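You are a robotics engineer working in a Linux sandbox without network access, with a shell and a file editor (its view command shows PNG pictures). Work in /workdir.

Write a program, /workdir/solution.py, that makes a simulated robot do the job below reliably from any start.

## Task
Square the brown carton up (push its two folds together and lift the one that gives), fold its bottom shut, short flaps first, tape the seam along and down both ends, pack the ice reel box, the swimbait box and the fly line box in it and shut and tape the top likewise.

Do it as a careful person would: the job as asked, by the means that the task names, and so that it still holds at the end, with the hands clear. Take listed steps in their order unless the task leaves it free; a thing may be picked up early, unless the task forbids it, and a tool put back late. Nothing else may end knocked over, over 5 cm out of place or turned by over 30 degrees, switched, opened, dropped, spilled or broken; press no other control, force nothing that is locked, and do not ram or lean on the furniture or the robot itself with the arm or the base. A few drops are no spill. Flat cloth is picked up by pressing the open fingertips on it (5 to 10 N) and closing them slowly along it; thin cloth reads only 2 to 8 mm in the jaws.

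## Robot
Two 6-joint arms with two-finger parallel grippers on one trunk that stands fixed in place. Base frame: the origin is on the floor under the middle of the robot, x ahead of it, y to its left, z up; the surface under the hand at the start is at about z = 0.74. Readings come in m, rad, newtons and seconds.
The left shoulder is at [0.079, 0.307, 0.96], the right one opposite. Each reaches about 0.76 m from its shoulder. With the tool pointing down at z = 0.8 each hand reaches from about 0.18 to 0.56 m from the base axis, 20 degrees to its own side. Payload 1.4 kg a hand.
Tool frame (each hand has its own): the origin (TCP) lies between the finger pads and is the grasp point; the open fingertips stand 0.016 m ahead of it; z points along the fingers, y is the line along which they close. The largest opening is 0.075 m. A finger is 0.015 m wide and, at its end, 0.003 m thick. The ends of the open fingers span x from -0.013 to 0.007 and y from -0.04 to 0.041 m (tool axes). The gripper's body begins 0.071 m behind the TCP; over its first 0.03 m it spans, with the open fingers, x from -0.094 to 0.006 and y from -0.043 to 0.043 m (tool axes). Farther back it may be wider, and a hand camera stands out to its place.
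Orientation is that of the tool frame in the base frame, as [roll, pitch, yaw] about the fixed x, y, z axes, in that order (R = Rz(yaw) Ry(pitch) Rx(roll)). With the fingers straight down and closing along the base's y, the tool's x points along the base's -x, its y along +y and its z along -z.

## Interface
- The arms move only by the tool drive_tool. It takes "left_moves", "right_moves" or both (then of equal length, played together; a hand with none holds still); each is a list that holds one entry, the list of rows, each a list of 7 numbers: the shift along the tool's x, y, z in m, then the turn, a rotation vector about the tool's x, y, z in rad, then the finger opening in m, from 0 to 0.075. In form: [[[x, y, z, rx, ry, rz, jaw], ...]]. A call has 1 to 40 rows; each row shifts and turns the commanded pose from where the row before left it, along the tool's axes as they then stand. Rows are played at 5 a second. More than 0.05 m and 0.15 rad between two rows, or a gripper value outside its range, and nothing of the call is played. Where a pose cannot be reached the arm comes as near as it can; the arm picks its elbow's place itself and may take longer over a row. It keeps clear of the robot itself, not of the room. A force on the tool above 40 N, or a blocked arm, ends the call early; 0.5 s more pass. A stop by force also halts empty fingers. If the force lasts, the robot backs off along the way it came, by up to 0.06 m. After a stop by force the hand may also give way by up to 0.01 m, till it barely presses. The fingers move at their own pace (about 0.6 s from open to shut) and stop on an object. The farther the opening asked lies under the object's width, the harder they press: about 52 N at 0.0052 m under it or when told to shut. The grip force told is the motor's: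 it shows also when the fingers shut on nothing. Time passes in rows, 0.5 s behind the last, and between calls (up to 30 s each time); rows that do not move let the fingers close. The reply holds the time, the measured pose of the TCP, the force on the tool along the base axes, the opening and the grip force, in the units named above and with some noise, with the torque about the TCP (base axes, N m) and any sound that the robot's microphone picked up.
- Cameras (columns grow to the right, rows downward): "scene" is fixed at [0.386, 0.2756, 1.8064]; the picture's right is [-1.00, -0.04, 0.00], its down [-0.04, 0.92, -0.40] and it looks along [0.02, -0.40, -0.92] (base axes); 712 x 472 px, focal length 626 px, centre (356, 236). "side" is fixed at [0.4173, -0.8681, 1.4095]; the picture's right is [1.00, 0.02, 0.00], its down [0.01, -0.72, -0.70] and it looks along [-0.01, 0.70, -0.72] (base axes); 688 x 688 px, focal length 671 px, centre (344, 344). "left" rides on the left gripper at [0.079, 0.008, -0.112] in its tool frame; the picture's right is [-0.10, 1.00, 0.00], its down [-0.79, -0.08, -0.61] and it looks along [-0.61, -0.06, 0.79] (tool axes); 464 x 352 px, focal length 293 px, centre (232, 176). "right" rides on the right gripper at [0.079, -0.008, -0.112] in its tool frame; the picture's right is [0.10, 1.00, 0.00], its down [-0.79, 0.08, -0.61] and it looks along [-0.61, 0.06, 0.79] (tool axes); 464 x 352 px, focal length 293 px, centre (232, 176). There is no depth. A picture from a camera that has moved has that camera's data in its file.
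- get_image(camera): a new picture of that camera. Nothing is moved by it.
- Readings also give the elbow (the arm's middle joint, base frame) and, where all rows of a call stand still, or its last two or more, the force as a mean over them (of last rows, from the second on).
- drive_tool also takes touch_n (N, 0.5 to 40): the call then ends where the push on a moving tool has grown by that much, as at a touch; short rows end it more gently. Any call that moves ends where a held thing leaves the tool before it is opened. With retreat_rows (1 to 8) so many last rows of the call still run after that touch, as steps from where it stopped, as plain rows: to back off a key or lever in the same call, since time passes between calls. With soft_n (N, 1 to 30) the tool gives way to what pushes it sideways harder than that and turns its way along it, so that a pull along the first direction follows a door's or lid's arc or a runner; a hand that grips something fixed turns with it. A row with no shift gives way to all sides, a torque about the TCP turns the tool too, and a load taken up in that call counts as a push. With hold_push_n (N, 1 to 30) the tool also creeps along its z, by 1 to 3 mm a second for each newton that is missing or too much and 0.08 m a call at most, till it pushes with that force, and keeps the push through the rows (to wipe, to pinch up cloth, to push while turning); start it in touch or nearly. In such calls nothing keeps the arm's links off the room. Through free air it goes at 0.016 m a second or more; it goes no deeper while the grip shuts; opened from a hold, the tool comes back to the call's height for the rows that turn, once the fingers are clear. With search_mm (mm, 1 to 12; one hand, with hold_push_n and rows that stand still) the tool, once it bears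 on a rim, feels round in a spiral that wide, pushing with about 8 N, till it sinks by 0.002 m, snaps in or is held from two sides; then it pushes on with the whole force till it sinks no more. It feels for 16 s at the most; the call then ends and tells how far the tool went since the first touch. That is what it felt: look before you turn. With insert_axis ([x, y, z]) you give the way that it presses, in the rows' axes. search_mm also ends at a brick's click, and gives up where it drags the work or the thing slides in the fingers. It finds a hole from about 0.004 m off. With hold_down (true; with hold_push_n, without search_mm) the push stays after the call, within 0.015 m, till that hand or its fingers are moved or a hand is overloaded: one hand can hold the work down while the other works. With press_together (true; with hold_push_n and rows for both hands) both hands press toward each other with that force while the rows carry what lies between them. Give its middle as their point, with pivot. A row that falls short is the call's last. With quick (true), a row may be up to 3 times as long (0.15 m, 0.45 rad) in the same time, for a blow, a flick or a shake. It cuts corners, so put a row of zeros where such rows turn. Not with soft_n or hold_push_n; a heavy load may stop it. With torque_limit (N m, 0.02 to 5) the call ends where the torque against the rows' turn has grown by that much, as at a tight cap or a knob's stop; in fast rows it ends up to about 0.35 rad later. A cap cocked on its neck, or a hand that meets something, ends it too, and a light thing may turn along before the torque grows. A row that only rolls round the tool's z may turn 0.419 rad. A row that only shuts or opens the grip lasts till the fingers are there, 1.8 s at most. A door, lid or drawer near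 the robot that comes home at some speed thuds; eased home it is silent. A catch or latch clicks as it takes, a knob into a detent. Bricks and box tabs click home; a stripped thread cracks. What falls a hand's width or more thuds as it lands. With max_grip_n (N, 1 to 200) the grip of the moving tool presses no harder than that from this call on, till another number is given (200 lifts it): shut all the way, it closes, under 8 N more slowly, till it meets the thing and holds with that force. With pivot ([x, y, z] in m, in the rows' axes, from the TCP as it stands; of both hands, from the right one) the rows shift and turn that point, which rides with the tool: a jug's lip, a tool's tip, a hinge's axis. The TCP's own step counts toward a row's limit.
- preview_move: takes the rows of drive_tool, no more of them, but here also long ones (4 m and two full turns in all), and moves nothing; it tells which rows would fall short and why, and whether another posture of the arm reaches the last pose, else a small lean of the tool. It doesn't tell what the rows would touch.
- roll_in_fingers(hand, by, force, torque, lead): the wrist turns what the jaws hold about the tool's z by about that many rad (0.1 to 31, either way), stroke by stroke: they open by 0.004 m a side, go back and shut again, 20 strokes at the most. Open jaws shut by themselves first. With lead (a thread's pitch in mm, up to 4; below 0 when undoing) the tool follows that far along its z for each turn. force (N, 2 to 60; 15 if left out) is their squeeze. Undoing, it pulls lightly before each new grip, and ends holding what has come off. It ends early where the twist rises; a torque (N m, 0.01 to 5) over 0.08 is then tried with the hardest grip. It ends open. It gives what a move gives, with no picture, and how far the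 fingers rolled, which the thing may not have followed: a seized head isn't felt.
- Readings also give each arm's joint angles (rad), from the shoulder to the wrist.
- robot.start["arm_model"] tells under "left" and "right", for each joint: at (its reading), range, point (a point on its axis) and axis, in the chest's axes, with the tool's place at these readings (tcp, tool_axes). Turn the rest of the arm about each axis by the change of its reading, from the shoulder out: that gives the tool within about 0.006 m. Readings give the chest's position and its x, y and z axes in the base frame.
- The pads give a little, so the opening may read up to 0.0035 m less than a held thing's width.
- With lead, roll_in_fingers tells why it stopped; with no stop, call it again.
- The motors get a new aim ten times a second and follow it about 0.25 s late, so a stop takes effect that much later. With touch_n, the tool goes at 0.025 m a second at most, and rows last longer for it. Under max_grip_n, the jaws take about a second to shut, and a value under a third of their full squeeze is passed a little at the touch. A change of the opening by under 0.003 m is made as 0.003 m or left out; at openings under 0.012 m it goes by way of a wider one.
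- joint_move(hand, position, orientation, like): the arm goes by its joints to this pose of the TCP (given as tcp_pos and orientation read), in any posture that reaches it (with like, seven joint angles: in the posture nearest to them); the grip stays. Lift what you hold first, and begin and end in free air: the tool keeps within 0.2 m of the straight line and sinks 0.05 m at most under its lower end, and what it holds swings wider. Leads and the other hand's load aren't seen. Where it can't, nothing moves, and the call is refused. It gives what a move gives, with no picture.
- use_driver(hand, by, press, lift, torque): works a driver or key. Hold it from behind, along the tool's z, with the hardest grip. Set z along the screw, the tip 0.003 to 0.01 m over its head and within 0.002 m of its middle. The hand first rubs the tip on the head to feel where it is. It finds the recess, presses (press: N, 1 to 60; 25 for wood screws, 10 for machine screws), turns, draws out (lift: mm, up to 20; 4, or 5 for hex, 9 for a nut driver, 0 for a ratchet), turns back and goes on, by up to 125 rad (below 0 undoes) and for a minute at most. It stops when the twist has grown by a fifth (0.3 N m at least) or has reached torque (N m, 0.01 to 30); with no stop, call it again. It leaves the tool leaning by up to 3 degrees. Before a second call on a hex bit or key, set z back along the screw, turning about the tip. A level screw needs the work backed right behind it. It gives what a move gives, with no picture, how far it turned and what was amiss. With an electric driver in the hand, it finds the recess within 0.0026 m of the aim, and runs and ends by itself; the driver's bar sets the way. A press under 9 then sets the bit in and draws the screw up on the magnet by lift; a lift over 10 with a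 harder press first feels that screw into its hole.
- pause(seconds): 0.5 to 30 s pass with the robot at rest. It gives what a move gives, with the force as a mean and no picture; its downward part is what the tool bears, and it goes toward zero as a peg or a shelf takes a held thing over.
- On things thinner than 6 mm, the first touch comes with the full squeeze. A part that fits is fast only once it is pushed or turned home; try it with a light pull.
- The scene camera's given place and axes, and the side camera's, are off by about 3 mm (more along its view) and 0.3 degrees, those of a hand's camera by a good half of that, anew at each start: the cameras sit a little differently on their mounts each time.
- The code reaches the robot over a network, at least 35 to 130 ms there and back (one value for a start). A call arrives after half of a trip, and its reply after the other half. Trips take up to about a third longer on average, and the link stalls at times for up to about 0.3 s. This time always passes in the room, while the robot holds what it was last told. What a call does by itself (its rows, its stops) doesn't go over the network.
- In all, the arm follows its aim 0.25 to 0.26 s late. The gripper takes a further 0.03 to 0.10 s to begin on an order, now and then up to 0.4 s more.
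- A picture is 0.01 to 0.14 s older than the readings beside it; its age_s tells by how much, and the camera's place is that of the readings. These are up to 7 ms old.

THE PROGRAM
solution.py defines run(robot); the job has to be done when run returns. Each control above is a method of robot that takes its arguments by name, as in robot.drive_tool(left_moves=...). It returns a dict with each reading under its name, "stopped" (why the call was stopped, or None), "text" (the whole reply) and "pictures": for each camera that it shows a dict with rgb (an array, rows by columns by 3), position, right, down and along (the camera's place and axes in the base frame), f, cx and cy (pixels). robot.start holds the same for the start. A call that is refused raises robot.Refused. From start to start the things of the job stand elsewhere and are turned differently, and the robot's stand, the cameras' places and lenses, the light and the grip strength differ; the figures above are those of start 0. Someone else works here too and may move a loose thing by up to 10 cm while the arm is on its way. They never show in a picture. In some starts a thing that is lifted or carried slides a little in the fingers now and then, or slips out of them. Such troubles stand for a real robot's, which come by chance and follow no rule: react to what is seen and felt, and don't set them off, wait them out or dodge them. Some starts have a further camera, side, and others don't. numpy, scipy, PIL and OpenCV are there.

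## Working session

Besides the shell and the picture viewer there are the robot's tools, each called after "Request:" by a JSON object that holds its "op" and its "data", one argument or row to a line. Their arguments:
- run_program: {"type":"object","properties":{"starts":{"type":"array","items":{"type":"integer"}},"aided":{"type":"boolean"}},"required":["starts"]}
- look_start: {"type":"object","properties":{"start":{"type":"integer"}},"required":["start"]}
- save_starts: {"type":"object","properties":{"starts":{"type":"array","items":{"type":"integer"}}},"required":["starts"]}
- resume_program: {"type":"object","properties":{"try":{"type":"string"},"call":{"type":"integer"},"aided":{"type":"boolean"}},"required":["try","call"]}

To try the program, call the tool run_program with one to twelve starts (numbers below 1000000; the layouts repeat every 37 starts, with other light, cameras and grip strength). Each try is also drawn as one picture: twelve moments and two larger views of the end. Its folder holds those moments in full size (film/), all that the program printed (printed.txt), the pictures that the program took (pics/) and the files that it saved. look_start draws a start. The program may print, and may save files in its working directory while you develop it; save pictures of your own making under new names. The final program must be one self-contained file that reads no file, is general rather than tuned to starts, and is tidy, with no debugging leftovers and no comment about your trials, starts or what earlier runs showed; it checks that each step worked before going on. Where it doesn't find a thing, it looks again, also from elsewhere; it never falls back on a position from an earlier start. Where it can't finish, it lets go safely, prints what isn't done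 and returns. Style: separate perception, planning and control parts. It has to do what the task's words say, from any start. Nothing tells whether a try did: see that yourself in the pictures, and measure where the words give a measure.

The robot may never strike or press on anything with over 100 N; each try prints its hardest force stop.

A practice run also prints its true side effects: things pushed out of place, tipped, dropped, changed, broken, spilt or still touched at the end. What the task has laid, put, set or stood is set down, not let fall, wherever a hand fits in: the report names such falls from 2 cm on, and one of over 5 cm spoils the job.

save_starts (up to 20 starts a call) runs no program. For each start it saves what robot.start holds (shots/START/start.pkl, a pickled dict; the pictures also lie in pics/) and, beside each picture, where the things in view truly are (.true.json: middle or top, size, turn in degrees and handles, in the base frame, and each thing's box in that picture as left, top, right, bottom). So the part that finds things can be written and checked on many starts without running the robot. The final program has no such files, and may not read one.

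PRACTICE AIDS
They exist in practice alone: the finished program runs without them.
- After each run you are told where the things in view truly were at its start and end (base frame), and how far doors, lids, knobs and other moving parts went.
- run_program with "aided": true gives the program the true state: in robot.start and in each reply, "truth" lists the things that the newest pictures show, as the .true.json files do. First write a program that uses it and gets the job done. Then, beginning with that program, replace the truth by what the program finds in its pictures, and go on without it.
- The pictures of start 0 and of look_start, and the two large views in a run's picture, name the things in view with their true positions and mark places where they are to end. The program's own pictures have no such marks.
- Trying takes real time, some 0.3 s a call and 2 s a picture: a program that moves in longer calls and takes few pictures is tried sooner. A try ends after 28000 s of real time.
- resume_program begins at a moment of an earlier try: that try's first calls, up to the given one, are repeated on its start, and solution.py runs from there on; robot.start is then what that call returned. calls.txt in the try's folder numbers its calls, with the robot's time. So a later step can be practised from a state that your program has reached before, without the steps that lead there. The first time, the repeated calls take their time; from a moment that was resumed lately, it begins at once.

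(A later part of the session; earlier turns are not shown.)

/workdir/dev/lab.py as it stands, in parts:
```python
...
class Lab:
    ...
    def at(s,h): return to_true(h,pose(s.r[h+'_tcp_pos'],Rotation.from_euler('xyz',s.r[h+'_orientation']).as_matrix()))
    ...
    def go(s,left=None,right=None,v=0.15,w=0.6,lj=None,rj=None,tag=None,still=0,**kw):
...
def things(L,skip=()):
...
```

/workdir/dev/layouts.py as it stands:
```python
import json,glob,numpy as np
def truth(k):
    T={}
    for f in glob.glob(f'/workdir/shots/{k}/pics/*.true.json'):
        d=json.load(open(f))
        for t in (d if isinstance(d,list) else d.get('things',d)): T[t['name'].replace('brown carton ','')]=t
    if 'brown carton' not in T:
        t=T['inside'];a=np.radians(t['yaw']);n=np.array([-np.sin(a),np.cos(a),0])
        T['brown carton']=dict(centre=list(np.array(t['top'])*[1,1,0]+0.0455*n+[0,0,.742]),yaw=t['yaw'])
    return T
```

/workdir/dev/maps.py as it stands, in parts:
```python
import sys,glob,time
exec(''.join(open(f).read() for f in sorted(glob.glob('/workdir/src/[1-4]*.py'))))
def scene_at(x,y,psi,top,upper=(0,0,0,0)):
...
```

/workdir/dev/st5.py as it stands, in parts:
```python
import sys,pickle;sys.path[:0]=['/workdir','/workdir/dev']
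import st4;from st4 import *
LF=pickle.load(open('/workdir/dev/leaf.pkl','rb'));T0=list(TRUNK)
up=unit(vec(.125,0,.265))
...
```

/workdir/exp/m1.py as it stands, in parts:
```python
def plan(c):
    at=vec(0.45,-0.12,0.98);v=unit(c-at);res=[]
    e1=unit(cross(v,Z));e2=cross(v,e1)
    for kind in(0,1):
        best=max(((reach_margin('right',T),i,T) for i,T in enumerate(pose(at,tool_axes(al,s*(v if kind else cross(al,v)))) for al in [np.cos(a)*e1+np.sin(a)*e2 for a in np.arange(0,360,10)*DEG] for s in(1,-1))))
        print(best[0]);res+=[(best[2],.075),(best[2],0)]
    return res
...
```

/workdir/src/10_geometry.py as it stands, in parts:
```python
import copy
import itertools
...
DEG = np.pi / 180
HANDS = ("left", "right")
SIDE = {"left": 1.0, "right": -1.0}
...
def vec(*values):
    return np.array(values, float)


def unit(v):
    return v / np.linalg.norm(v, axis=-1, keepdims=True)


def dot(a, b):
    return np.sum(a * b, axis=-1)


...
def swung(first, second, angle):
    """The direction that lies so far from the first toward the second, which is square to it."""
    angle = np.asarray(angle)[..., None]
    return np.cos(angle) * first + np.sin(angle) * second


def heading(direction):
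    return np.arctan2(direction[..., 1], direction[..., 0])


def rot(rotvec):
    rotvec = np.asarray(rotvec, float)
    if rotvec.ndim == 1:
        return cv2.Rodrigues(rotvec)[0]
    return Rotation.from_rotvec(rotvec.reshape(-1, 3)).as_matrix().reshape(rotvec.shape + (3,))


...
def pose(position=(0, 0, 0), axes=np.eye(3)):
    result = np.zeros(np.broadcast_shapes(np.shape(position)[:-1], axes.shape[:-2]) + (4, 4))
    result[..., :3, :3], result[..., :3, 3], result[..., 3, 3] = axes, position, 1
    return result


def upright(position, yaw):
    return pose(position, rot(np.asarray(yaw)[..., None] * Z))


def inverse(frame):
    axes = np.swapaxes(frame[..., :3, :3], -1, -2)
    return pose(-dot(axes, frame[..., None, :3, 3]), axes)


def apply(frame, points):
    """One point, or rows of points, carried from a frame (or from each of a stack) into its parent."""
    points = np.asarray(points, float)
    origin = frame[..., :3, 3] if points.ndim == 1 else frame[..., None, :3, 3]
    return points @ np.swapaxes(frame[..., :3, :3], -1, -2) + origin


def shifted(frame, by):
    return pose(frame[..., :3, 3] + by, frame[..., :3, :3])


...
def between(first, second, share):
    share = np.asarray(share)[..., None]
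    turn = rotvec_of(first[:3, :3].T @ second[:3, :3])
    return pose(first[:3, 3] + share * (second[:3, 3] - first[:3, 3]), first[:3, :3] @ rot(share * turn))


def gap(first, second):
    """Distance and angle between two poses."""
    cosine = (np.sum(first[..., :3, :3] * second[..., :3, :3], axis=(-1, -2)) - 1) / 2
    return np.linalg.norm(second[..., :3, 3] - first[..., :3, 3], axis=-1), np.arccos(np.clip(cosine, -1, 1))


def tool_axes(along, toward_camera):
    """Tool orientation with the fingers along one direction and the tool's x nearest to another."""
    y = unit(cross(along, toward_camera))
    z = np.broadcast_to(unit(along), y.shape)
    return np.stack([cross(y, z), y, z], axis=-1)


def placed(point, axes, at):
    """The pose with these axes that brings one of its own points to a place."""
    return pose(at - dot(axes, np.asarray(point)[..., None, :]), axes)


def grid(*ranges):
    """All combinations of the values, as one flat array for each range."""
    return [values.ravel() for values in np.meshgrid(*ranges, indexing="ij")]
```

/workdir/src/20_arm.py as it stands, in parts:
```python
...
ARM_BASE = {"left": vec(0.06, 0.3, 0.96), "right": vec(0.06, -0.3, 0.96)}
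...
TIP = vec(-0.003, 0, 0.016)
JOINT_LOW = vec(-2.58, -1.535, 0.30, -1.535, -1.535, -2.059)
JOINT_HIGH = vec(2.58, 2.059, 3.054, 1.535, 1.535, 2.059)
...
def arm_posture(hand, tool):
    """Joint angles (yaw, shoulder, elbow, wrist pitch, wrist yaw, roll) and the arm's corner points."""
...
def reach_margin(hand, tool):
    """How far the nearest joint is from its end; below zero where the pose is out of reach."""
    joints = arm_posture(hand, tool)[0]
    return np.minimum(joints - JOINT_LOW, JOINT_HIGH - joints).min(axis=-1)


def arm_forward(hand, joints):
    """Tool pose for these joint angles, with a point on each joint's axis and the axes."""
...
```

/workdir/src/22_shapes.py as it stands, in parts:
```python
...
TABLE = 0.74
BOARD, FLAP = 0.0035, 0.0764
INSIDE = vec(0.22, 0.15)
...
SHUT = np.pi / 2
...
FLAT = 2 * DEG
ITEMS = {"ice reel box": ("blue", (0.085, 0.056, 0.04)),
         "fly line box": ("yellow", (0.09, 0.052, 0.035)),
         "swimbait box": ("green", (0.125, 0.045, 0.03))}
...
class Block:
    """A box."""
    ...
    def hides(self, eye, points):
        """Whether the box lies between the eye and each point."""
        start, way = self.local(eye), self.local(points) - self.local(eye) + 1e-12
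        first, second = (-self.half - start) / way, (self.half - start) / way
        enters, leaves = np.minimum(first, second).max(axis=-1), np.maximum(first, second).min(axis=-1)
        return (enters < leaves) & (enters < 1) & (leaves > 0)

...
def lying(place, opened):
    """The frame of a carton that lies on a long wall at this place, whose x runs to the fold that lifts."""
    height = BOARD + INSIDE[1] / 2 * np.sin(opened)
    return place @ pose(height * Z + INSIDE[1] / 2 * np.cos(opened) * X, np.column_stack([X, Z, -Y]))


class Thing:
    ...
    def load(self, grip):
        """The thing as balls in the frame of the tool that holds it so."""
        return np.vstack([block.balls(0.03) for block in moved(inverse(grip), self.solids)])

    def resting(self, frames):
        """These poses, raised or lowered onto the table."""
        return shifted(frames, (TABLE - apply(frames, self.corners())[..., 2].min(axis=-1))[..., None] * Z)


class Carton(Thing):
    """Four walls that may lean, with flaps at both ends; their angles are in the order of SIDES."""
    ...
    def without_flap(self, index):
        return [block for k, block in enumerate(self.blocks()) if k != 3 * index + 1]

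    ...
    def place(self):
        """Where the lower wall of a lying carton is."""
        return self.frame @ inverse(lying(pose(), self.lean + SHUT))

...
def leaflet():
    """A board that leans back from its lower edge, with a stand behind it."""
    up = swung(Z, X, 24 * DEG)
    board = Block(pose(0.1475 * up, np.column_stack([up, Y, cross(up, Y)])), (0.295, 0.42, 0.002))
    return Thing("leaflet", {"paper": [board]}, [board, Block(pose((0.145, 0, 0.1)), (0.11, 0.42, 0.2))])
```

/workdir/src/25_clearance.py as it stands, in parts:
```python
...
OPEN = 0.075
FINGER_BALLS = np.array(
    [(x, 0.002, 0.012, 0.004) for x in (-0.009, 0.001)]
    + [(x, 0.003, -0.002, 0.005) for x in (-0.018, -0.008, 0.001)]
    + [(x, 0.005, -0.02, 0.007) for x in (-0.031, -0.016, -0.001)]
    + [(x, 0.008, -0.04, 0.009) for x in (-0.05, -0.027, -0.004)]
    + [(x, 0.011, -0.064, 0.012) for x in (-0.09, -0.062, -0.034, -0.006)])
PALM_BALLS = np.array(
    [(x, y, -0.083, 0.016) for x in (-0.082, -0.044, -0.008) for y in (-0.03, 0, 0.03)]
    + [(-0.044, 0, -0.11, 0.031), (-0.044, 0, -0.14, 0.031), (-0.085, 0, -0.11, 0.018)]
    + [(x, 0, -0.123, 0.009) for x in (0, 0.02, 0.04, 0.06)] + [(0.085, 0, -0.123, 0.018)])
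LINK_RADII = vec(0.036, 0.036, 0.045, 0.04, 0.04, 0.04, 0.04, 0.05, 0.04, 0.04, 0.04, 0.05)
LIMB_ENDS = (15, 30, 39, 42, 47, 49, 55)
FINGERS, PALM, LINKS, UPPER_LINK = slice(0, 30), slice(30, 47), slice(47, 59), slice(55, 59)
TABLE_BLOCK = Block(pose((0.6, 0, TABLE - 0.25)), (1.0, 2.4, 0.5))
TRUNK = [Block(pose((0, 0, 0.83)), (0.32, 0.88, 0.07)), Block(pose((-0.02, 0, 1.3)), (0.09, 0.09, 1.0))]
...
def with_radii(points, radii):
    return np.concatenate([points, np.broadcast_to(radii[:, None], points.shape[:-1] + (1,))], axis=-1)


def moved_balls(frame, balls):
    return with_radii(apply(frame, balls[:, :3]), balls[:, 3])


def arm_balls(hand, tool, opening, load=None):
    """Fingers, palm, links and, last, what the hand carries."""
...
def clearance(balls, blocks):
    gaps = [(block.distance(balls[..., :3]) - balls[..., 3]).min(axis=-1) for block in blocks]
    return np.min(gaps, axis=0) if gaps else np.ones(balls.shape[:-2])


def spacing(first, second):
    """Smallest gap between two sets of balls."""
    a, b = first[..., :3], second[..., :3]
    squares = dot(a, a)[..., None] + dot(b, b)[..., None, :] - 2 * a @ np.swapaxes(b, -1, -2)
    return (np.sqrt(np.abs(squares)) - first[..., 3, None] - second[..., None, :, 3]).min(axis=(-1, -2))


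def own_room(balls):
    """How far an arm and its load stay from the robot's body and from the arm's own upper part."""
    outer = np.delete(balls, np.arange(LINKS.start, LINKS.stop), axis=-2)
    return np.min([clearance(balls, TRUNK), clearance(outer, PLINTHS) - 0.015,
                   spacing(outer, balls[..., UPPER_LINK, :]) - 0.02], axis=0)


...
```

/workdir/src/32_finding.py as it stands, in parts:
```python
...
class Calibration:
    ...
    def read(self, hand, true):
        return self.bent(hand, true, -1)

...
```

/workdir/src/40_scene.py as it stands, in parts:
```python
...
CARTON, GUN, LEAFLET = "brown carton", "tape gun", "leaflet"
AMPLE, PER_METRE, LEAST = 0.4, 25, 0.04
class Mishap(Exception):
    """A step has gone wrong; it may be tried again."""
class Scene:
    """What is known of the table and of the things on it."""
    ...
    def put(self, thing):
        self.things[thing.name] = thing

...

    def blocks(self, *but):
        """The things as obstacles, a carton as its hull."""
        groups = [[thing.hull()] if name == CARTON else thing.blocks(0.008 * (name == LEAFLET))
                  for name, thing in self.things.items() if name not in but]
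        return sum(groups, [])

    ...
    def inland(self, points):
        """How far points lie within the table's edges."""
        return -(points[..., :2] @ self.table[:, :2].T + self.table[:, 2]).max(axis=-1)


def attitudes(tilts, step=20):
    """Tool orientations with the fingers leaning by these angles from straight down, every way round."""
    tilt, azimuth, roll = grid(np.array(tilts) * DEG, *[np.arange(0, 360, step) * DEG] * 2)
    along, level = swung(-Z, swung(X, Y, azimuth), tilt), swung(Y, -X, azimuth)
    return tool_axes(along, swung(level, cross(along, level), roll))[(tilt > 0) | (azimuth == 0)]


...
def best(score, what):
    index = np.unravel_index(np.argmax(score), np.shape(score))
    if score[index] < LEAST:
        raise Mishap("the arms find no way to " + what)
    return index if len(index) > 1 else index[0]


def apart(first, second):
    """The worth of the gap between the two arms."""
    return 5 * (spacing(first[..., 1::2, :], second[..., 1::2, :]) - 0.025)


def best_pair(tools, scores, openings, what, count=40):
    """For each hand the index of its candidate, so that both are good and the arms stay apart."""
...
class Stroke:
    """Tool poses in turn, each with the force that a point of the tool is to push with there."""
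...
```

```bash
cd /workdir; sed -i 's/^import copy$/import copy\nimport functools/' src/10_geometry.py
sed -i 's/LIMB_ENDS = (15, 30, 39, 42, 47, 49, 55)/LIMB_ENDS = (15, 30, 39, 42, 47, 49, 55, 59)/' src/25_clearance.py
cat > src/42_plan_looks.py <<'E'
# ----------------------------------------------------------------------------------------------
# Planning: where to look from, and where to wait
# ----------------------------------------------------------------------------------------------

@functools.cache
def postures(hand):
    """Many roomy postures of an arm over the table, as joint angles and tool poses."""
    random = np.random.default_rng(0)
    joints = random.uniform(JOINT_LOW + 0.2, JOINT_HIGH - 0.2, (200000, 6))
    joints[:, 0] = SIDE[hand] * random.uniform(-1.3, 0.7, len(joints))
    tools = arm_forward(hand, joints)[0]
    x, _, z = tools[:, :3, 3].T
    keep = (x > 0.2) & (z > 0.8) & (z < 1.15) & (tools[:, 2, 2] < 0.2)
    keep &= np.abs(arm_posture(hand, tools)[0] - joints).max(axis=-1) < 0.01
    joints, tools = joints[keep], tools[keep]
    keep = own_room(arm_balls(hand, tools, OPEN)) > 0.05
    return joints[keep], tools[keep]


def stride(first, second):
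    """How far apart two postures are, by the joint that takes longest."""
    return np.abs((first - second) * (1, 1, 1, 0.6, 0.5, 0.4)).max(axis=-1)


def plan_look(scene, hand, mount, now, other_arm, points, unlike=(), facing=None, distance=0.33):
    """A tool pose from which the hand's camera sees the points: near to the present one and unlike earlier ones.

    Where the points lie on a face, facing is its normal.
    """
    joints, tools = postures(hand)
    cameras = tools @ mount
    across, down, depth = np.moveaxis(apply(inverse(cameras), points), -1, 0)
    seen = (depth > 0.14) & (np.abs(across) < 0.7 * depth) & (down > -0.54 * depth) & (down < 0.2 * depth)
    score = seen.mean(axis=1) - 2 * np.abs(depth.mean(axis=1) - distance)
    score -= 0.15 * stride(joints, arm_posture(hand, now)[0])
    if len(unlike):
        earlier = arm_posture(hand, np.array(unlike))[0]
        score += 0.5 * np.minimum(np.linalg.norm(joints[:, None] - earlier, axis=-1).min(axis=1), 1.6)
    if facing is not None:
        score += 1.5 * np.minimum(unit(cameras[:, :3, 3] - points.mean(axis=0)) @ facing, 0.75)
    order = np.argsort(-score)[:1500]
    balls = arm_balls(hand, tools[order], OPEN)
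    order = order[(clearance(balls, scene.blocks() + [TABLE_BLOCK]) > 0.04) & (apart(balls, other_arm) > 0.25)][:80]
    if not len(order):
        raise Mishap("the arms find no way to take a look")
    hidden = [np.any([block.hides(eye, points) for block in TRUNK + scene.blocks()
                      if block.distance(points).max() > 0.005], axis=0).mean() for eye in cameras[order, :3, 3]]
    return tools[order[np.argmax(score[order] - hidden)]]


def plan_rest(hand, eyes):
    """A pose to wait in, drawn back to the side, that hides little of the work from these fixed cameras."""
    yaw, out, height = grid(SIDE[hand] * np.arange(0.2, 1.3, 0.2), vec(0.2, 0.25), vec(0.96, 1.04, 1.12))
    outward = swung(X, Y, yaw)
    tools = pose(ARM_BASE[hand] * (1, 1, 0) + out[:, None] * outward + height[:, None] * Z,
                 tool_axes(swung(-Z, outward, 3 * (height - 0.9)), -outward))
    balls = arm_balls(hand, tools, OPEN)[:, PALM.start:]
    score = np.minimum(reach_margin(hand, tools), 0.3) + 5 * np.minimum(own_room(arm_balls(hand, tools, OPEN)), 0.05)
    points = np.column_stack(grid(np.linspace(0.25, 0.55, 5), np.linspace(-0.35, 0.15, 7), (0.76, 0.9)))
    for eye in eyes:
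        rays, toward = unit(points - eye), balls[..., :3] - eye
        misses = np.sqrt(dot(toward, toward)[..., None] - np.maximum(toward @ rays.T, 0) ** 2) - balls[..., 3:]
        score -= (misses.min(axis=1) < 0).mean(axis=1) + (np.linalg.norm(toward, axis=-1).min(axis=1) < 0.2)
    return tools[np.argmax(score - 0.05 * np.abs(np.abs(yaw) - 0.6))]


def plan_withdrawal(scene, hand, tool, opening, other_arm, load=None):
    """A short straight way out from wherever a hand has stopped."""
    back = -tool[:3, 2]
    home = unit((ARM_BASE[hand] + 0.2 * X - tool[:3, 3]) * (1, 1, 0))
    ways = unit(np.array([back, back + Z, Z + 0.01 * back, Z + home, back + home + Z, back + home, Z - home]))
    ends = shifted(tool, np.vstack([length * ways for length in (0.09, 0.06, 0.03)]))
    blocks = [block for thing in scene.things.values() for block in thing.blocks()] + TRUNK + [TABLE_BLOCK]
    rooms = [np.minimum(clearance(balls, blocks), spacing(balls, other_arm) - 0.03)
             for balls in (arm_balls(hand, shifted(tool, share * (ends[:, :3, 3] - tool[:3, 3])), opening, load)
                           for share in (0.25, 0.5, 1))]
    score = np.minimum(rooms, 0.05).sum(axis=0) + np.minimum(reach_margin(hand, ends) - LEAST, 0)
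    return ends[np.argmax(score)]


E
cat > src/43_plan_flat.py <<'E'
# ----------------------------------------------------------------------------------------------
# Planning: sliding the flat carton and squaring it up. A place is the middle of the wall that it lies on
# ----------------------------------------------------------------------------------------------

FOLD, SHORT_WALL = INSIDE[0] / 2, INSIDE[1]
FLAT_MIDDLE, FLAT_SIZE = pose((SHORT_WALL / 2, 0, 0.006)), (0.372, 0.255, 0.012)
PAD_EDGE = vec(-0.003, -OPEN / 2, 0.016)
TABLE_FRICTION = 0.38
NOTCH, OVERBENT = 0.008, 145 * DEG


def flat_room(scene, places):
    """How far a flat carton at these places is from other things, and its walls from the table's edge."""
    rim = Block(FLAT_MIDDLE, FLAT_SIZE).rim(0, 0.03)
    points = apply(places, rim[rim[:, 2] > 0.006])
    room = clearance(with_radii(points, np.zeros(points.shape[-2])), scene.blocks(CARTON))
    walls = apply(places, np.column_stack(grid((-FOLD, FOLD + SHORT_WALL), (-0.02, 0.02), [0])))
    return room, scene.inland(walls).min(axis=-1)


def pressed_along(hand, axes, spots, push):
    """A stroke in which the fingertips come down on something, slide it through these spots and let go."""
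    pulls = TABLE_FRICTION * push * unit(np.gradient(spots, axis=0) + 1e-9) - push * Z
    spots = np.vstack([spots[0] + 0.03 * Z, spots[0], spots[0], spots, spots[-1], spots[-1], spots[-1] + 0.03 * Z])
    forces = np.vstack([np.zeros((2, 3)), -push * Z, pulls, -push * Z, np.zeros((2, 3))])
    return Stroke(hand, placed(TIP, axes, spots), forces)


def plan_slide(scene, goal):
    """Strokes in which both hands press on the flat carton and slide it to a place, or a part of the way."""
    start, axes, plans = scene.carton.place(), attitudes(range(0, 46, 15), 30), []
    for share, order in itertools.product((1, 0.6, 0.35), (HANDS, HANDS[::-1])):
        places = between(start @ FLAT_MIDDLE, goal @ FLAT_MIDDLE, np.linspace(0, share, 9)) @ inverse(FLAT_MIDDLE)
        pick, inset = grid(np.arange(len(axes)), vec(0, 0.04))
        spots, tools, scores = {}, {}, {}
        for hand, end in zip(order, (-1, 1)):
            along = SHORT_WALL / 2 + end * (0.15 - inset)
            spots[hand] = apply(places, along[:, None] * X + 0.009 * Z)
            tools[hand] = placed(TIP, axes[pick], spots[hand][::4])
            scores[hand] = worth(hand, np.concatenate([tools[hand], shifted(tools[hand][::2], 0.03 * Z)]), 0,
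                                 scene.blocks(CARTON)) - inset
            palms = arm_balls(hand, tools[hand][0], 0)[:, PALM.start:]
            scores[hand] = np.minimum(scores[hand], PER_METRE * clearance(palms, [TABLE_BLOCK]) - 0.3)
        try:
            picks, score = best_pair(tools, scores, dict.fromkeys(HANDS, 0), "slide the carton")
        except Mishap:
            continue
        plans.append((min(score, 0.2) + 0.15 * share,
                      [pressed_along(hand, axes[pick[picks[hand]]], spots[hand][:, picks[hand]], 9) for hand in HANDS]))
        if score > 0.15:
            break
    if not plans:
        raise Mishap("the arms find no way to slide the carton")
    return max(plans, key=lambda plan: plan[0])[1]


class Squaring:
    """The left hand props one fold; a pad of the open right hand pushes the other fold and swings it up and over."""

    def __init__(self, place, opened):
        self.place, self.opened = place, opened
        self.levels = dict.fromkeys(HANDS, 0.0)

    def prop(self, back, height):
        axes = tool_axes(swung(-Z, X, 35 * DEG), -Y)
        return self.place @ placed(TIP, axes, vec(-FOLD - back, 0, self.levels["left"] + height))

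    def pad(self, angle, out, up, tilt=20):
        """The pad's edge at an offset from the fold, as that stands with the walls opened by this angle."""
        spot = FOLD * X + SHORT_WALL * swung(X, Z, angle) + vec(out, 0, self.levels["right"] + up)
        return self.place @ placed(PAD_EDGE, tool_axes(swung(-Z, -X, tilt * DEG), -Y), spot)

    def beside(self, height):
        """Both hands a little outside the folds of the flat carton."""
        return {"left": self.prop(0.02, height), "right": self.pad(0, 0.018, height)}

    def lift(self):
        """Both hands' strokes, from beside the folds till the walls stand upright."""
        angles = vec(0, 0, 0, 6, 10, 15, 22, 30, 40, 50, 60, 70, 80, 90) * DEG
        angles = np.maximum(angles, self.opened)
        squeeze = np.interp(angles / DEG, (6, 10, 15, 22, 30, 50), (26, 14, 6, 4, 2, 0))
        squeeze *= np.append((0, 0.15), np.ones(len(angles) - 2))
        pads = np.array([self.pad(angle, -0.006, NOTCH - SHORT_WALL * np.sin(FLAT)) for angle in angles])
        props = [self.prop(0.02, 0.001), self.prop(0.004, 0.001)] + [self.prop(0.004, 0)] * (len(pads) + 1)
        pads = np.concatenate([[self.pad(angles[0], 0.018, NOTCH - SHORT_WALL * np.sin(FLAT))] * 3, pads])
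        squeeze = np.append(np.zeros(3), squeeze)[:, None]
        down = 8 * (np.arange(len(pads)) > 1)[:, None] * Z
        toward = unit(apply(self.place, -FOLD * X) - apply(pads, PAD_EDGE))
        return [Stroke("left", props, 0.85 * squeeze * self.place[:3, 0] - down),
                Stroke("right", pads, squeeze * toward, PAD_EDGE)]

    def steady(self):
        """The right hand takes the upper corner between its fingers."""
        return self.pad(88 * DEG, -0.002, BOARD - 0.028)

    def overbend(self):
        """The creases spring back, so the corner is taken far beyond upright."""
        return [self.pad(angle, -0.002, BOARD - 0.012, 8) for angle in np.linspace(93 * DEG, OVERBENT, 8)]

    def release(self):
        back = [self.pad(angle * DEG, -0.002, BOARD - 0.009, 8) for angle in (135, 120, 105, 95, 85, 75)]
        return back + [self.pad(75 * DEG, 0.01, 0.04, 8)]

    def worth(self, blocks):
        """The worth of squaring at each of a stack of places."""
        left = [self.prop(0.02, 0.004), self.prop(0.06, 0.12)]
        right = [self.pad(0, 0.018, 0.004), self.pad(SHUT, 0, 0), self.pad(OVERBENT, 0, 0, 8)]
        return worth("right", right, OPEN, blocks, score=worth("left", left, 0, blocks))


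def plan_squaring_place(scene):
    """Where to square the carton: in good reach, clear of the other things, and handy for standing it up."""
    now = scene.carton.place()
    x, y, yaw = grid(np.arange(0.32, 0.47, 0.015), np.arange(-0.13, 0.05, 0.02), np.arange(-90, -54, 5) * DEG)
    places = np.concatenate([now[None], upright(np.column_stack([x, y, np.full(len(x), TABLE)]), yaw)])
    fixed = scene.without(*ITEMS)
    room, support = flat_room(fixed, places)
    score = np.min([Squaring(places, FLAT).worth(fixed.blocks(CARTON)), 15 * room, 10 * support + 0.1], axis=0)
    distance, angle = gap(places, upright(vec(0.41, -0.05, TABLE), -65 * DEG))
    score = np.minimum(score, 0.25) - distance - 0.2 * angle + 0.05 * (np.arange(len(places)) == 0)
    return places[np.argmax(score)]


E
cat > src/45_plan_carry.py <<'E'
# ----------------------------------------------------------------------------------------------
# Planning: moving and turning the squared carton
# ----------------------------------------------------------------------------------------------

PINCH_OPENING = 0.03


def carry_way(thing, goal, lift, count=9):
    """Poses from where a thing is to a goal, a little over the table all the way."""
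    return shifted(thing.resting(between(thing.frame, goal, np.linspace(0, 1, count))), lift * Z)


def way_room(scene, carton, way):
    """How far the carton stays from other things and from the robot's body."""
    hull = at(carton, pose()).hull()
    points = apply(way, hull.rim(0, 0.04)).reshape(-1, 3)
    return clearance(with_radii(points, np.zeros(len(points))), scene.blocks(CARTON) + TRUNK)


def pinches(carton):
    """Tool poses in the carton's frame that pinch an upper flap; and their worth as to the carton itself."""
    turn, camera, along, depth = grid(np.arange(-60, 61, 10) * DEG, vec(-1, 1), np.linspace(-1, 1, 7), vec(0, 0.012))
    axes = tool_axes(swung(-X, Y, turn), camera[:, None] * swung(Y, X, turn))
    alone, grips, scores = at(carton, pose()), [], []
    for index in range(4):
        board = carton.solids[3 * index + 1]
        spots = depth[:, None] * X + along[:, None] * (board.half[1] - 0.022) * Y
        tools = board.frame @ placed(TIP, axes, spots)
        finger = FINGER_BALLS + (0, PINCH_OPENING / 2, 0, 0)
        fingers = moved_balls(tools, np.vstack([finger, finger * (1, -1, 1, 1)]))
        room = np.minimum(clearance(fingers, alone.without_flap(index)),
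                          clearance(moved_balls(tools, PALM_BALLS), alone.blocks()))
        grips.append(tools)
        scores.append(np.minimum(PER_METRE * room + 0.05, AMPLE) - 0.03 * np.abs(along) - 2 * depth)
    grips, scores = np.concatenate(grips), np.concatenate(scores)
    return grips[scores > 0.1], scores[scores > 0.1]


def plan_pinch(scene, goals, lift):
    """A hand, its grip on an upper flap, and the carton's way to one of the goals; the first goals are preferred."""
    carton = scene.carton
    grips, fits = pinches(carton)
    back = pose((0, 0, -0.05))
    blocks, plans = scene.blocks(CARTON) + [TABLE_BLOCK], []
    for hand in HANDS:
        first = worth(hand, [carton.frame @ grips @ back, carton.frame @ grips], PINCH_OPENING, blocks, score=fits)
        held, first = grips[first > LEAST], first[first > LEAST]
        for rank, goal in enumerate(goals if len(held) else ()):
            way = carry_way(carton, goal, lift)
            room = way_room(scene, carton, way) - min(way_room(scene, carton, way[:1]) - 0.01, 0)
            tools = np.concatenate([way[::2, None] @ held, [goal @ held @ back]])
            score = worth(hand, tools, 0.01, blocks, score=np.minimum(first, PER_METRE * room))
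            for frame, moment in zip(way[::2], tools):
                links = arm_balls(hand, moment, 0)[:, LINKS]
                score = np.minimum(score, PER_METRE * clearance(links, [at(carton, frame).hull()]))
            plans.append((score.max() - 0.002 * rank, hand, held[score.argmax()], np.concatenate([way, goal[None]])))
    return plans[best(vec(0, *[plan[0] for plan in plans]), "move the carton") - 1]


E
python3 - <<'E'
import re
p='/workdir/src/40_scene.py';s=open(p).read()
s=s.replace('''    def blocks(self, *but):''','''    def without(self, *names):
        twin = copy.copy(self)
        twin.things = {name: thing for name, thing in self.things.items() if name not in names}
        return twin

    def blocks(self, *but):''')
open(p,'w').write(s)
E
cat > dev/plan.py <<'E'
import sys,glob,time,pickle,json
sys.path[:0]=['/workdir/dev']
exec(''.join(open(f).read() for f in sorted(glob.glob('/workdir/src/[1-4]*.py'))))
np.set_printoptions(precision=3,suppress=True,linewidth=200)
from layouts import truth
LEAF=pickle.load(open('/workdir/dev/leaf.pkl','rb'))
def edges(near,left=.38): return np.array([[-1,0,near],[0,1,-left],[1,0,-1.],[0,-1,-.8]])
def xyy(f): return f"({f[0,3]:.3f},{f[1,3]:.3f},{heading(f[:3,0])/DEG:.0f})"
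def standing(x,y,psi,top=0,upper=(0,0,0,0)):
    c=Carton(0,vec(*upper)*DEG,[SHUT*top]*4);c.frame=c.resting(upright(vec(x,y,0),psi*DEG));return c
def base(leaf=.56,near=.2):
    s=Scene();s.table=edges(near);s.put(at(leaflet(),upright(vec(leaf,-.15,TABLE),0)));return s
E
cat > dev/tip.py <<'E'
from plan import *
goals=[standing(.40,-.22,p).frame for p in(-50,130)]
for leaf in(.7,):
  for yaw in(-90,-75,-60,-45):
    for x in(.34,.38,.42,.46):
        o=f'{yaw} x{x}: '
        for y in(-.12,-.05,.02):
            s=base(leaf);s.put(Carton(-5*DEG,frame=lying(upright(vec(x,y,TABLE),yaw*DEG),85*DEG)));t=time.time()
            try:
                w,h,g,way=plan_pinch(s,goals,.02);o+=f' y{y} {h[0]}{w:.2f} g{g[:3,3]} z{g[:3,2].round(1)} {heading(way[-1][:3,0])/DEG:.0f} |'
            except Mishap:o+=f' y{y} - |'
        print(o,flush=True)
E
cd dev; time python3 tip.py
```

```text
-90 x0.34:  y-0.12 - | y-0.05 - | y0.02 - |
-90 x0.38:  y-0.12 - | y-0.05 - | y0.02 - |
-90 x0.42:  y-0.12 - | y-0.05 r0.07 g[-0.112 -0.001  0.102] z[-0.1 -0.9 -0.5] 130 | y0.02 r0.13 g[-0.112 -0.001  0.102] z[-0.1 -0.9 -0.5] 130 |
-90 x0.46:  y-0.12 - | y-0.05 - | y0.02 r0.05 g[-0.115 -0.035  0.105] z[-0.1 -0.8 -0.6] 130 |
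-75 x0.34:  y-0.12 - | y-0.05 - | y0.02 - |
-75 x0.38:  y-0.12 - | y-0.05 - | y0.02 - |
-75 x0.42:  y-0.12 - | y-0.05 - | y0.02 - |
-75 x0.46:  y-0.12 - | y-0.05 - | y0.02 - |
-60 x0.34:  y-0.12 - | y-0.05 - | y0.02 - |
-60 x0.38:  y-0.12 - | y-0.05 - | y0.02 - |
-60 x0.42:  y-0.12 - | y-0.05 - | y0.02 - |
-60 x0.46:  y-0.12 - | y-0.05 - | y0.02 - |
-45 x0.34:  y-0.12 - | y-0.05 - | y0.02 - |
-45 x0.38:  y-0.12 - | y-0.05 - | y0.02 - |
-45 x0.42:  y-0.12 - | y-0.05 - | y0.02 - |
-45 x0.46:  y-0.12 - | y-0.05 - | y0.02 - |
real	0m3.563s
user	0m3.626s
sys	0m0.060s
```

```bash
cd /workdir/dev; cat > tip2.py <<'E'
from plan import *
c=Carton(-5*DEG,frame=lying(upright(vec(.42,-.05,TABLE),-65*DEG),85*DEG))
G,f=pinches(c);print(len(G))
ang=np.arccos(-G[:,2,2])/DEG
for a in range(0,61,10):print(a,np.sum(np.abs(ang-a)<2),end='; ')
print()
back=pose((0,0,-.05))
for yaw in(-120,-105,-90,-75,-60,-45,-30):
  for x in(.36,.42,.48):
    o=f'{yaw} x{x}: '
    for y in(-.2,-.12,-.05,.02):
        F=lying(upright(vec(x,y,TABLE),yaw*DEG),85*DEG)
        for h in HANDS:
            m=np.minimum(reach_margin(h,F@G),reach_margin(h,F@G@back));w=worth(h,[F@G@back,F@G],.03,[TABLE_BLOCK])
            o+=f' {h[0]}{max(m.max(),0):.2f}/{max(w.max(),0):.2f}'
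        o+=' |'
    print(o.replace('0.','.'))
print('standing')
for psi in(-90,-70,-50,-30,0,45):
  for x in(.30,.36,.42):
    o=f'{psi} x{x}: '
    for y in(-.22,-.12,-.05,.02):
        F=standing(x,y,psi).frame
        for h in HANDS:
            w=worth(h,[F@G@back,F@G],.03,[TABLE_BLOCK]);o+=f' {h[0]}{max(w.max(),0):.2f}'
        o+=' |'
    print(o.replace('0.','.'))
E
python3 tip2.py
```

```text
716
0 98; 10 186; 20 158; 30 106; 40 84; 50 62; 60 22; 
-120 x.36:  l.53/.00 r.66/.31 | l.53/.00 r.69/.31 | l.52/.00 r.75/.26 | l.34/.00 r.74/.00 |
-120 x.42:  l.64/.34 r.49/.32 | l.66/.22 r.63/.36 | l.62/.05 r.75/.31 | l.32/.00 r.79/.00 |
-120 x.48:  l.75/.35 r.32/.25 | l.79/.28 r.49/.31 | l.60/.22 r.61/.29 | l.39/.15 r.66/.33 |
-105 x.36:  l.47/.00 r.49/.00 | l.40/.00 r.58/.00 | l.36/.00 r.63/.00 | l.36/.00 r.68/.00 |
-105 x.42:  l.60/.00 r.34/.18 | l.44/.00 r.35/.24 | l.45/.00 r.45/.27 | l.47/.00 r.49/.29 |
-105 x.48:  l.70/.40 r.43/.28 | l.53/.32 r.37/.26 | l.56/.22 r.36/.25 | l.60/.06 r.34/.25 |
-90 x.36:  l.47/.00 r.39/.00 | l.33/.00 r.33/.00 | l.38/.00 r.35/.00 | l.37/.00 r.37/.00 |
-90 x.42:  l.49/.11 r.22/.00 | l.39/.05 r.41/.00 | l.39/.14 r.38/.07 | l.34/.12 r.36/.13 |
-90 x.48:  l.49/.10 r.25/.04 | l.46/.15 r.54/.10 | l.50/.15 r.48/.10 | l.41/.15 r.44/.15 |
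-75 x.36:  l.40/.00 r.34/.00 | l.59/.00 r.24/.00 | l.69/.00 r.40/.00 | l.70/.00 r.41/.00 |
-75 x.42:  l.49/.03 r.18/.00 | l.58/.03 r.14/.00 | l.52/.03 r.45/.00 | l.49/.27 r.53/.00 |
-75 x.48:  l.49/.27 r.11/.11 | l.46/.26 r.20/.00 | l.34/.22 r.47/.00 | l.33/.23 r.66/.12 |
-60 x.36:  l.40/.00 r.33/.12 | l.32/.00 r.24/.04 | l.44/.00 r.11/.00 | l.62/.00 r.36/.00 |
-60 x.42:  l.42/.00 r.34/.22 | l.36/.00 r.09/.08 | l.49/.00 r.07/.00 | l.68/.00 r.35/.00 |
-60 x.48:  l.49/.00 r.48/.23 | l.40/.21 r.30/.22 | l.52/.33 r.24/.22 | l.66/.33 r.41/.21 |
-45 x.36:  l.23/.00 r.46/.29 | l.23/.00 r.29/.22 | l.17/.00 r.12/.10 | l.35/.00 r.06/.06 |
-45 x.42:  l.34/.00 r.32/.22 | l.36/.00 r.43/.22 | l.23/.00 r.33/.22 | l.38/.00 r.30/.22 |
-45 x.48:  l.41/.00 r.36/.22 | l.45/.02 r.48/.25 | l.35/.20 r.58/.23 | l.38/.27 r.52/.22 |
-30 x.36:  l.00/.00 r.61/.36 | l.02/.00 r.31/.23 | l.02/.00 r.39/.22 | l.05/.00 r.41/.22 |
-30 x.42:  l.00/.00 r.49/.32 | l.12/.00 r.33/.22 | l.14/.00 r.42/.22 | l.17/.01 r.57/.27 |
-30 x.48:  l.00/.00 r.39/.28 | l.23/.00 r.34/.22 | l.26/.12 r.44/.23 | l.27/.16 r.57/.30 |
standing
-90 x.3:  l.40 r.40 | l.40 r.40 | l.40 r.40 | l.40 r.40 |
-90 x.36:  l.40 r.40 | l.40 r.40 | l.40 r.40 | l.40 r.40 |
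-90 x.42:  l.40 r.40 | l.40 r.40 | l.40 r.40 | l.40 r.40 |
-70 x.3:  l.40 r.40 | l.40 r.40 | l.40 r.40 | l.40 r.40 |
-70 x.36:  l.40 r.40 | l.40 r.40 | l.40 r.40 | l.40 r.40 |
-70 x.42:  l.40 r.40 | l.40 r.40 | l.40 r.40 | l.40 r.40 |
-50 x.3:  l.40 r.40 | l.40 r.40 | l.40 r.40 | l.40 r.40 |
-50 x.36:  l.40 r.40 | l.40 r.40 | l.40 r.40 | l.40 r.40 |
-50 x.42:  l.40 r.40 | l.40 r.40 | l.40 r.40 | l.40 r.40 |
-30 x.3:  l.40 r.40 | l.40 r.40 | l.40 r.40 | l.40 r.40 |
-30 x.36:  l.40 r.40 | l.40 r.40 | l.40 r.40 | l.40 r.40 |
-30 x.42:  l.40 r.40 | l.40 r.40 | l.40 r.40 | l.40 r.40 |
0 x.3:  l.40 r.40 | l.40 r.40 | l.40 r.40 | l.40 r.40 |
0 x.36:  l.40 r.40 | l.40 r.40 | l.40 r.40 | l.40 r.40 |
0 x.42:  l.40 r.40 | l.40 r.40 | l.40 r.40 | l.40 r.40 |
45 x.3:  l.40 r.40 | l.40 r.40 | l.40 r.40 | l.40 r.40 |
45 x.36:  l.40 r.40 | l.40 r.40 | l.40 r.40 | l.40 r.40 |
45 x.42:  l.40 r.40 | l.40 r.40 | l.40 r.40 | l.40 r.40 |
```

```bash
cd /workdir/dev; cat > tip3.py <<'E'
from plan import *
s=base(.7)
for yaw in(-115,-105,-90,-75,-60,-50,-40):
  for x in(.38,.42,.46):
    o=f'{yaw} x{x}: '
    for y in(-.12,-.05,.02):
        s.put(Carton(-5*DEG,frame=lying(upright(vec(x,y,TABLE),yaw*DEG),85*DEG)))
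        goals=[standing(a,b,p).frame for a,b in((x,y),(.4,-.22),(x-.04,y+.08),(x,y-.08)) for p in range(yaw-90,yaw+91,30)]
        try:
            w,h,g,way=plan_pinch(s,goals,.02);o+=f' {h[0]}{w:.2f} {g[:2,3].round(2)} {xyy(way[-1])} |'
        except Mishap:o+=f' - |'
    print(o.replace('0.','.'),flush=True)
E
time python3 tip3.py
```

```text
-115 x.38:  r.26 [-.11 -.  ] (.380,-.120,155) | r.26 [-.11 -.  ] (.380,-.050,155) | r.12 [-.11 -.02] (.400,-.220,155) |
-115 x.42:  r.29 [-.11 -.02] (.420,-.120,155) | r.28 [-.11 -.02] (.400,-.220,155) | - |
-115 x.46:  r.25 [-.11 -.04] (.400,-.220,155) | r.27 [-.11 -.02] (.400,-.220,155) | r.13 [ .11 -.  ] (.460,.020,155) |
-105 x.38:  r.12 [-.11  .02] (.380,-.120,165) | r.12 [-.11  .02] (.380,-.050,165) | r.10 [-.11  .02] (.400,-.220,165) |
-105 x.42:  r.23 [-.11  .01] (.420,-.120,165) | r.24 [-.11 -.  ] (.400,-.220,165) | r.26 [-.11 -.02] (.400,-.220,165) |
-105 x.46:  r.17 [-.11 -.02] (.400,-.220,165) | r.21 [-.11 -.04] (.400,-.220,165) | r.23 [-.11 -.02] (.400,-.220,165) |
-90 x.38:  - | - | - |
-90 x.42:  - | r.07 [-.11 -.  ] (.420,-.050,-180) | r.07 [-.11 -.  ] (.420,-.060,-180) |
-90 x.46:  - | - | - |
-75 x.38:  - | - | - |
-75 x.42:  - | - | - |
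-75 x.46:  l.24 [-.11 -.  ] (.460,-.120,15) | l.23 [-.11  .03] (.460,-.050,15) | l.16 [-.11  .03] (.460,.020,15) |
-60 x.38:  - | - | - |
-60 x.42:  r.06 [ .11 -.01] (.380,-.040,-150) | - | - |
-60 x.46:  l.16 [-.11 -.02] (.460,-.120,0) | l.24 [-.11 -.  ] (.460,-.050,0) | l.24 [-.11 -.  ] (.460,.020,0) |
-50 x.38:  r.07 [ .11 -.01] (.340,-.040,-140) | r.06 [ .11 -.01] (.380,-.050,-140) | r.05 [ .11 -.01] (.380,.020,-140) |
-50 x.42:  r.04 [ .11 -.01] (.380,-.040,-140) | r.07 [ .11 -.01] (.380,.030,-140) | r.07 [ .11 -.01] (.380,.100,-140) |
-50 x.46:  - | l.18 [-.11 -.02] (.460,-.050,-20) | l.25 [-.11 -.  ] (.460,.020,10) |
-40 x.38:  - | - | r.05 [ .11 -.01] (.340,.100,-130) |
-40 x.42:  - | - | l.06 [-.11  .02] (.420,.020,-10) |
-40 x.46:  - | l.05 [.05 .08] (.420,.030,-70) | l.20 [-.11 -.02] (.460,.020,-10) |
real	0m11.053s
user	0m11.218s
sys	0m0.040s
```

```bash
cd /workdir; cat >> src/45_plan_carry.py <<'E'
def palms(end):
    """Tool poses in the carton's frame that set both open fingertips on an end wall; and the point that touches."""
    round_about, slant, camera = grid(np.arange(0, 360, 10) * DEG, np.arange(15, 66, 10) * DEG, vec(-1, 1))
    leaning = swung(Y, Z, round_about)
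    points = np.where(camera[:, None] > 0, TIP_TOE, TIP_HEEL)
    axes = tool_axes(-swung(end, leaning, slant), -camera[:, None] * leaning)
    return placed(points, axes, end * (INSIDE[0] / 2 + BOARD)), points


def plan_squeeze(scene, goals, force=6):
    """Strokes in which both hands take the carton between them by its end walls and carry it to one of the goals."""
    carton, plans = scene.carton, []
    blocks = scene.blocks(CARTON) + [TABLE_BLOCK]
    ends = {hand: X * SIDE[hand] * np.sign(carton.frame[1, 0]) for hand in HANDS}
    grips, points, first = {}, {}, {}
    for hand, end in ends.items():
        tools, touching = palms(end)
        score = worth(hand, [carton.frame @ shifted(tools, 0.025 * end)], OPEN, blocks + [carton.hull()])
        body = moved_balls(tools, PALM_BALLS)
        keep = (score > LEAST) & (clearance(body, [at(carton, pose()).hull()]) > 0.008)
        grips[hand], points[hand], first[hand] = tools[keep], touching[keep], score[keep]
    for rank, goal in enumerate(goals if all(map(len, grips.values())) else ()):
        way = np.concatenate([carton.frame[None], carry_way(carton, goal, 0.02), goal[None]])
        room = PER_METRE * way_room(scene, carton, way[2:])
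        tools = {hand: np.concatenate([way[1::2, None] @ shifted(grips[hand], -0.008 * end),
                                       [goal @ shifted(grips[hand], 0.025 * end)]]) for hand, end in ends.items()}
        scores = {hand: worth(hand, tools[hand], OPEN, blocks, score=np.minimum(first[hand], room)) for hand in HANDS}
        plans.append((min(score.max() for score in scores.values()) - 0.002 * rank, way,
                      {hand: scores[hand].argmax() for hand in HANDS}))
    score, way, picks = plans[best(vec(0, *[plan[0] for plan in plans]), "turn the carton over") - 1]
    way = np.concatenate([way[:1], way[:1], way, way[-1:], way[-1:]])
    off, firm = np.zeros((len(way), 1)), np.ones((len(way), 1))
    off[[0, -1]], firm[[0, 1, -2, -1]] = 0.025, 0
    return [Stroke(hand, way @ shifted(grips[hand][picks[hand]], off * end), -force * firm * (way[:, :3, :3] @ end),
                   points[hand][picks[hand]], score) for hand, end in ends.items()], way[-1]


E
cd dev; cat > roll.py <<'E'
from plan import *
s=base(.7)
for T in((.40,-.22,-50),(.44,-.17,-45),(.42,-.05,-90)):
 print(T)
 for yaw in(-115,-105,-90,-75,-60,-45):
  o=f'{yaw}: '
  for x in(.38,.42,.46):
    for y in(-.18,-.12,-.05,.02):
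        c=standing(*T,upper=[90]*4);s.put(c)
        g=c.resting(upright(vec(x,y,0),yaw*DEG)@pose(axes=rot(-SHUT*X)))
        try:
            st,_=plan_squeeze(s,[g]);o+=f' {st[0].worth:.2f}'
        except Mishap:o+=f'  - '
    o+=' |'
  print(o.replace('0.','.'),g[:3,2].round(1),flush=True)
print('second')
for yaw in(-105,-90,-75,-60,-45):
  o=f'{yaw}: '
  for x in(.34,.38,.42,.46):
    for y in(-.18,-.12,-.05,.02):
        c=standing(0,0,0,upper=[90]*4);c.frame=c.resting(upright(vec(x,y,0),yaw*DEG)@pose(axes=rot(-SHUT*X)));s.put(c)
        g=[c.resting(upright(vec(a,b,0),p*DEG)@pose(axes=rot(np.pi*X))) for a,b,p in((x,y,yaw),(.38,0,-90),(.42,-.05,-90))]
        try:
            st,_=plan_squeeze(s,g);o+=f' {st[0].worth:.2f}'
        except Mishap:o+=f'  - '
    o+=' |'
  print(o.replace('0.','.'),flush=True)
E
time python3 roll.py
```

```text
(0.4, -0.22, -50)
-115:   -   -   -   -  |  -   -   -   -  |  -   -   -   -  | [ 0.9 -0.4  0. ]
-105:  .23 .19 .18 .06 | .18 .10  -   -  |  -   -   -   -  | [ 1.  -0.3  0. ]
-90:  .21 .23 .23 .21 | .13 .21 .23 .19 | .12 .12 .15 .19 | [1. 0. 0.]
-75:  .12 .12 .14 .16 | .09 .12 .12 .12 |  -   -  .07 .08 | [1.  0.3 0. ]
-60:   -  .05 .10 .10 |  -   -   -   -  |  -   -   -   -  | [0.9 0.5 0. ]
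-45:   -   -   -   -  |  -   -   -   -  |  -   -   -   -  | [0.7 0.7 0. ]
(0.44, -0.17, -45)
-115:   -   -   -   -  |  -   -   -   -  |  -   -   -   -  | [ 0.9 -0.4  0. ]
-105:  .23 .22 .18 .06 | .19 .10  -   -  |  -   -   -   -  | [ 1.  -0.3  0. ]
-90:  .21 .23 .23 .21 | .13 .21 .23 .20 | .12 .12 .15 .20 | [1. 0. 0.]
-75:  .12 .12 .14 .16 | .09 .12 .12 .12 |  -   -  .07 .08 | [1.  0.3 0. ]
-60:   -  .05 .10 .10 |  -   -   -   -  |  -   -   -   -  | [0.9 0.5 0. ]
-45:   -   -   -   -  |  -   -   -   -  |  -   -   -   -  | [0.7 0.7 0. ]
(0.42, -0.05, -90)
-115:  .05  -   -   -  |  -   -   -   -  |  -   -   -   -  | [ 0.9 -0.4  0. ]
-105:  .24 .21 .19 .15 | .19 .19 .06  -  |  -  .05  -   -  | [ 1.  -0.3  0. ]
-90:  .17 .23 .24 .24 | .11 .19 .24 .23 |  -  .08 .22 .19 | [1. 0. 0.]
-75:   -  .09 .13 .20 |  -   -   -  .11 |  -   -   -   -  | [1.  0.3 0. ]
-60:   -   -   -   -  |  -   -   -   -  |  -   -   -   -  | [0.9 0.5 0. ]
-45:   -   -   -   -  |  -   -   -   -  |  -   -   -   -  | [0.7 0.7 0. ]
second
-105:  .10  -  .08 .12 | .21 .11 .11 .16 | .23 .21 .17 .17 | .25 .22 .20 .19 |
-90:  .19 .20 .15 .14 | .23 .20 .22 .22 | .24 .23 .22 .22 | .26 .24 .22 .23 |
-75:  .13 .16 .16 .09 | .19 .19 .19 .12 | .19 .19 .15 .16 | .24 .19 .19 .19 |
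-60:   -   -   -   -  | .12 .13 .12 .08 | .19 .19 .18  -  | .22 .19 .19 .07 |
-45:   -   -   -   -  |  -   -   -   -  | .12 .14 .14 .13 | .12 .19 .19 .19 |
real	0m6.885s
user	0m7.022s
sys	0m0.036s
```

```bash
cd /workdir/dev; cat > tip4.py <<'E'
from plan import *
s=base(.7)
for yaw in(-125,-115,-110,-105,-100,-95):
  for x in(.34,.37,.40,.43,.46):
    o=f'{yaw} x{x}: '
    for y in(-.15,-.10,-.05,0):
        P=upright(vec(x,y,TABLE),yaw*DEG);s.put(Carton(-5*DEG,frame=lying(P,85*DEG)))
        goals=[standing(a,b,p).frame for a,b in((.4,-.22),(.38,-.14)) for p in(130,150,170)]
        o+=f' sq{Squaring(P[None],FLAT).worth([])[0]:.2f}'
        try:
            w,h,g,way=plan_pinch(s,goals,.02);o+=f' {h[0]}{w:.2f} {way[-1][1,3]:.2f} {heading(way[-1][:3,0])/DEG:.0f} |'
        except Mishap:o+=f'   -          |'
    print(o.replace('0.','.'),flush=True)
E
time python3 tip4.py
```

```text
-125 x.34:  sq-.33 r.21 -.22 130 | sq-.18 r.21 -.22 130 | sq-.02 r.21 -.22 130 | sq-.02   -          |
-125 x.37:  sq-.78 r.32 -.22 130 | sq-.51 r.31 -.22 130 | sq-.32 r.24 -.22 130 | sq-.30   -          |
-125 x.4:  sq-1.25 r.31 -.22 130 | sq-.99 r.30 -.22 130 | sq-.79 r.24 -.22 130 | sq-.67   -          |
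-125 x.43:  sq-1.76 r.31 -.22 130 | sq-1.49 r.30 -.22 130 | sq-1.29 r.22 -.22 130 | sq-1.17   -          |
-125 x.46:  sq-2.28 r.30 -.22 130 | sq-2.02 r.30 -.22 130 | sq-1.82 r.11 -.22 130 | sq-1.69 r.11 -.22 130 |
-115 x.34:  sq.06   -          | sq-.01   -          | sq-.01   -          | sq.06   -          |
-115 x.37:  sq.07 r.18 -.22 130 | sq.07 r.18 -.22 130 | sq.07 r.18 -.22 130 | sq.07 r.18 -.22 130 |
-115 x.4:  sq-.35 r.31 -.22 130 | sq-.14 r.33 -.22 130 | sq-.05 r.32 -.22 130 | sq-.05 r.25 -.22 130 |
-115 x.43:  sq-.81 r.28 -.22 130 | sq-.60 r.31 -.22 130 | sq-.46 r.31 -.22 130 | sq-.39 r.24 -.22 130 |
-115 x.46:  sq-1.30 r.26 -.22 130 | sq-1.09 r.28 -.22 130 | sq-.95 r.29 -.22 130 | sq-.87 r.14 -.22 130 |
-110 x.34:  sq.06   -          | sq.06   -          | sq.06   -          | sq.06   -          |
-110 x.37:  sq.22 r.12 -.22 130 | sq.22 r.12 -.22 130 | sq.22 r.12 -.22 130 | sq.22 r.12 -.22 130 |
-110 x.4:  sq.19 r.27 -.22 130 | sq.21 r.28 -.22 130 | sq.20 r.29 -.22 130 | sq.16 r.29 -.22 130 |
-110 x.43:  sq-.36 r.26 -.22 130 | sq-.17 r.27 -.22 130 | sq-.09 r.30 -.22 130 | sq-.08 r.30 -.22 130 |
-110 x.46:  sq-.83 r.22 -.22 130 | sq-.64 r.25 -.22 130 | sq-.51 r.27 -.22 130 | sq-.47 r.28 -.22 130 |
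-105 x.34:  sq.15   -          | sq.15   -          | sq.15   -          | sq.15   -          |
-105 x.37:  sq.35 r.06 -.22 130 | sq.34 r.06 -.22 130 | sq.31 r.06 -.22 130 | sq.28 r.06 -.22 130 |
-105 x.4:  sq.29 r.23 -.22 130 | sq.29 r.23 -.22 130 | sq.27 r.23 -.22 130 | sq.24 r.23 -.22 130 |
-105 x.43:  sq.21 r.21 -.22 130 | sq.22 r.24 -.22 130 | sq.21 r.26 -.22 130 | sq.18 r.28 -.22 130 |
-105 x.46:  sq-.37 r.14 -.22 130 | sq-.19 r.21 -.22 130 | sq-.09 r.24 -.22 130 | sq-.31 r.25 -.22 130 |
-100 x.34:  sq.35   -          | sq.37   -          | sq.38   -          | sq.35   -          |
-100 x.37:  sq.34   -          | sq.36   -          | sq.36   -          | sq.32   -          |
-100 x.4:  sq.33 r.12 -.22 130 | sq.35 r.12 -.22 130 | sq.33 r.12 -.22 130 | sq.28 r.12 -.22 130 |
-100 x.43:  sq.31 r.13 -.22 130 | sq.31 r.20 -.22 130 | sq.28 r.22 -.22 130 | sq.21 r.24 -.22 130 |
-100 x.46:  sq.23   -          | sq.24 r.11 -.22 130 | sq.21 r.18 -.22 130 | sq-.34 r.21 -.22 130 |
-95 x.34:  sq.34   -          | sq.36   -          | sq.38   -          | sq.35   -          |
-95 x.37:  sq.32   -          | sq.34   -          | sq.35   -          | sq.32   -          |
-95 x.4:  sq.31 r.09 -.22 130 | sq.33 r.12 -.22 130 | sq.32 r.12 -.22 130 | sq.27 r.12 -.22 130 |
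-95 x.43:  sq.29   -          | sq.30 r.10 -.22 130 | sq.28 r.16 -.22 130 | sq.19 r.20 -.22 130 |
-95 x.46:  sq.26   -          | sq.27   -          | sq.20 r.08 -.22 130 | sq-.36 r.13 -.22 130 |
real	0m12.856s
user	0m13.013s
sys	0m0.032s
```

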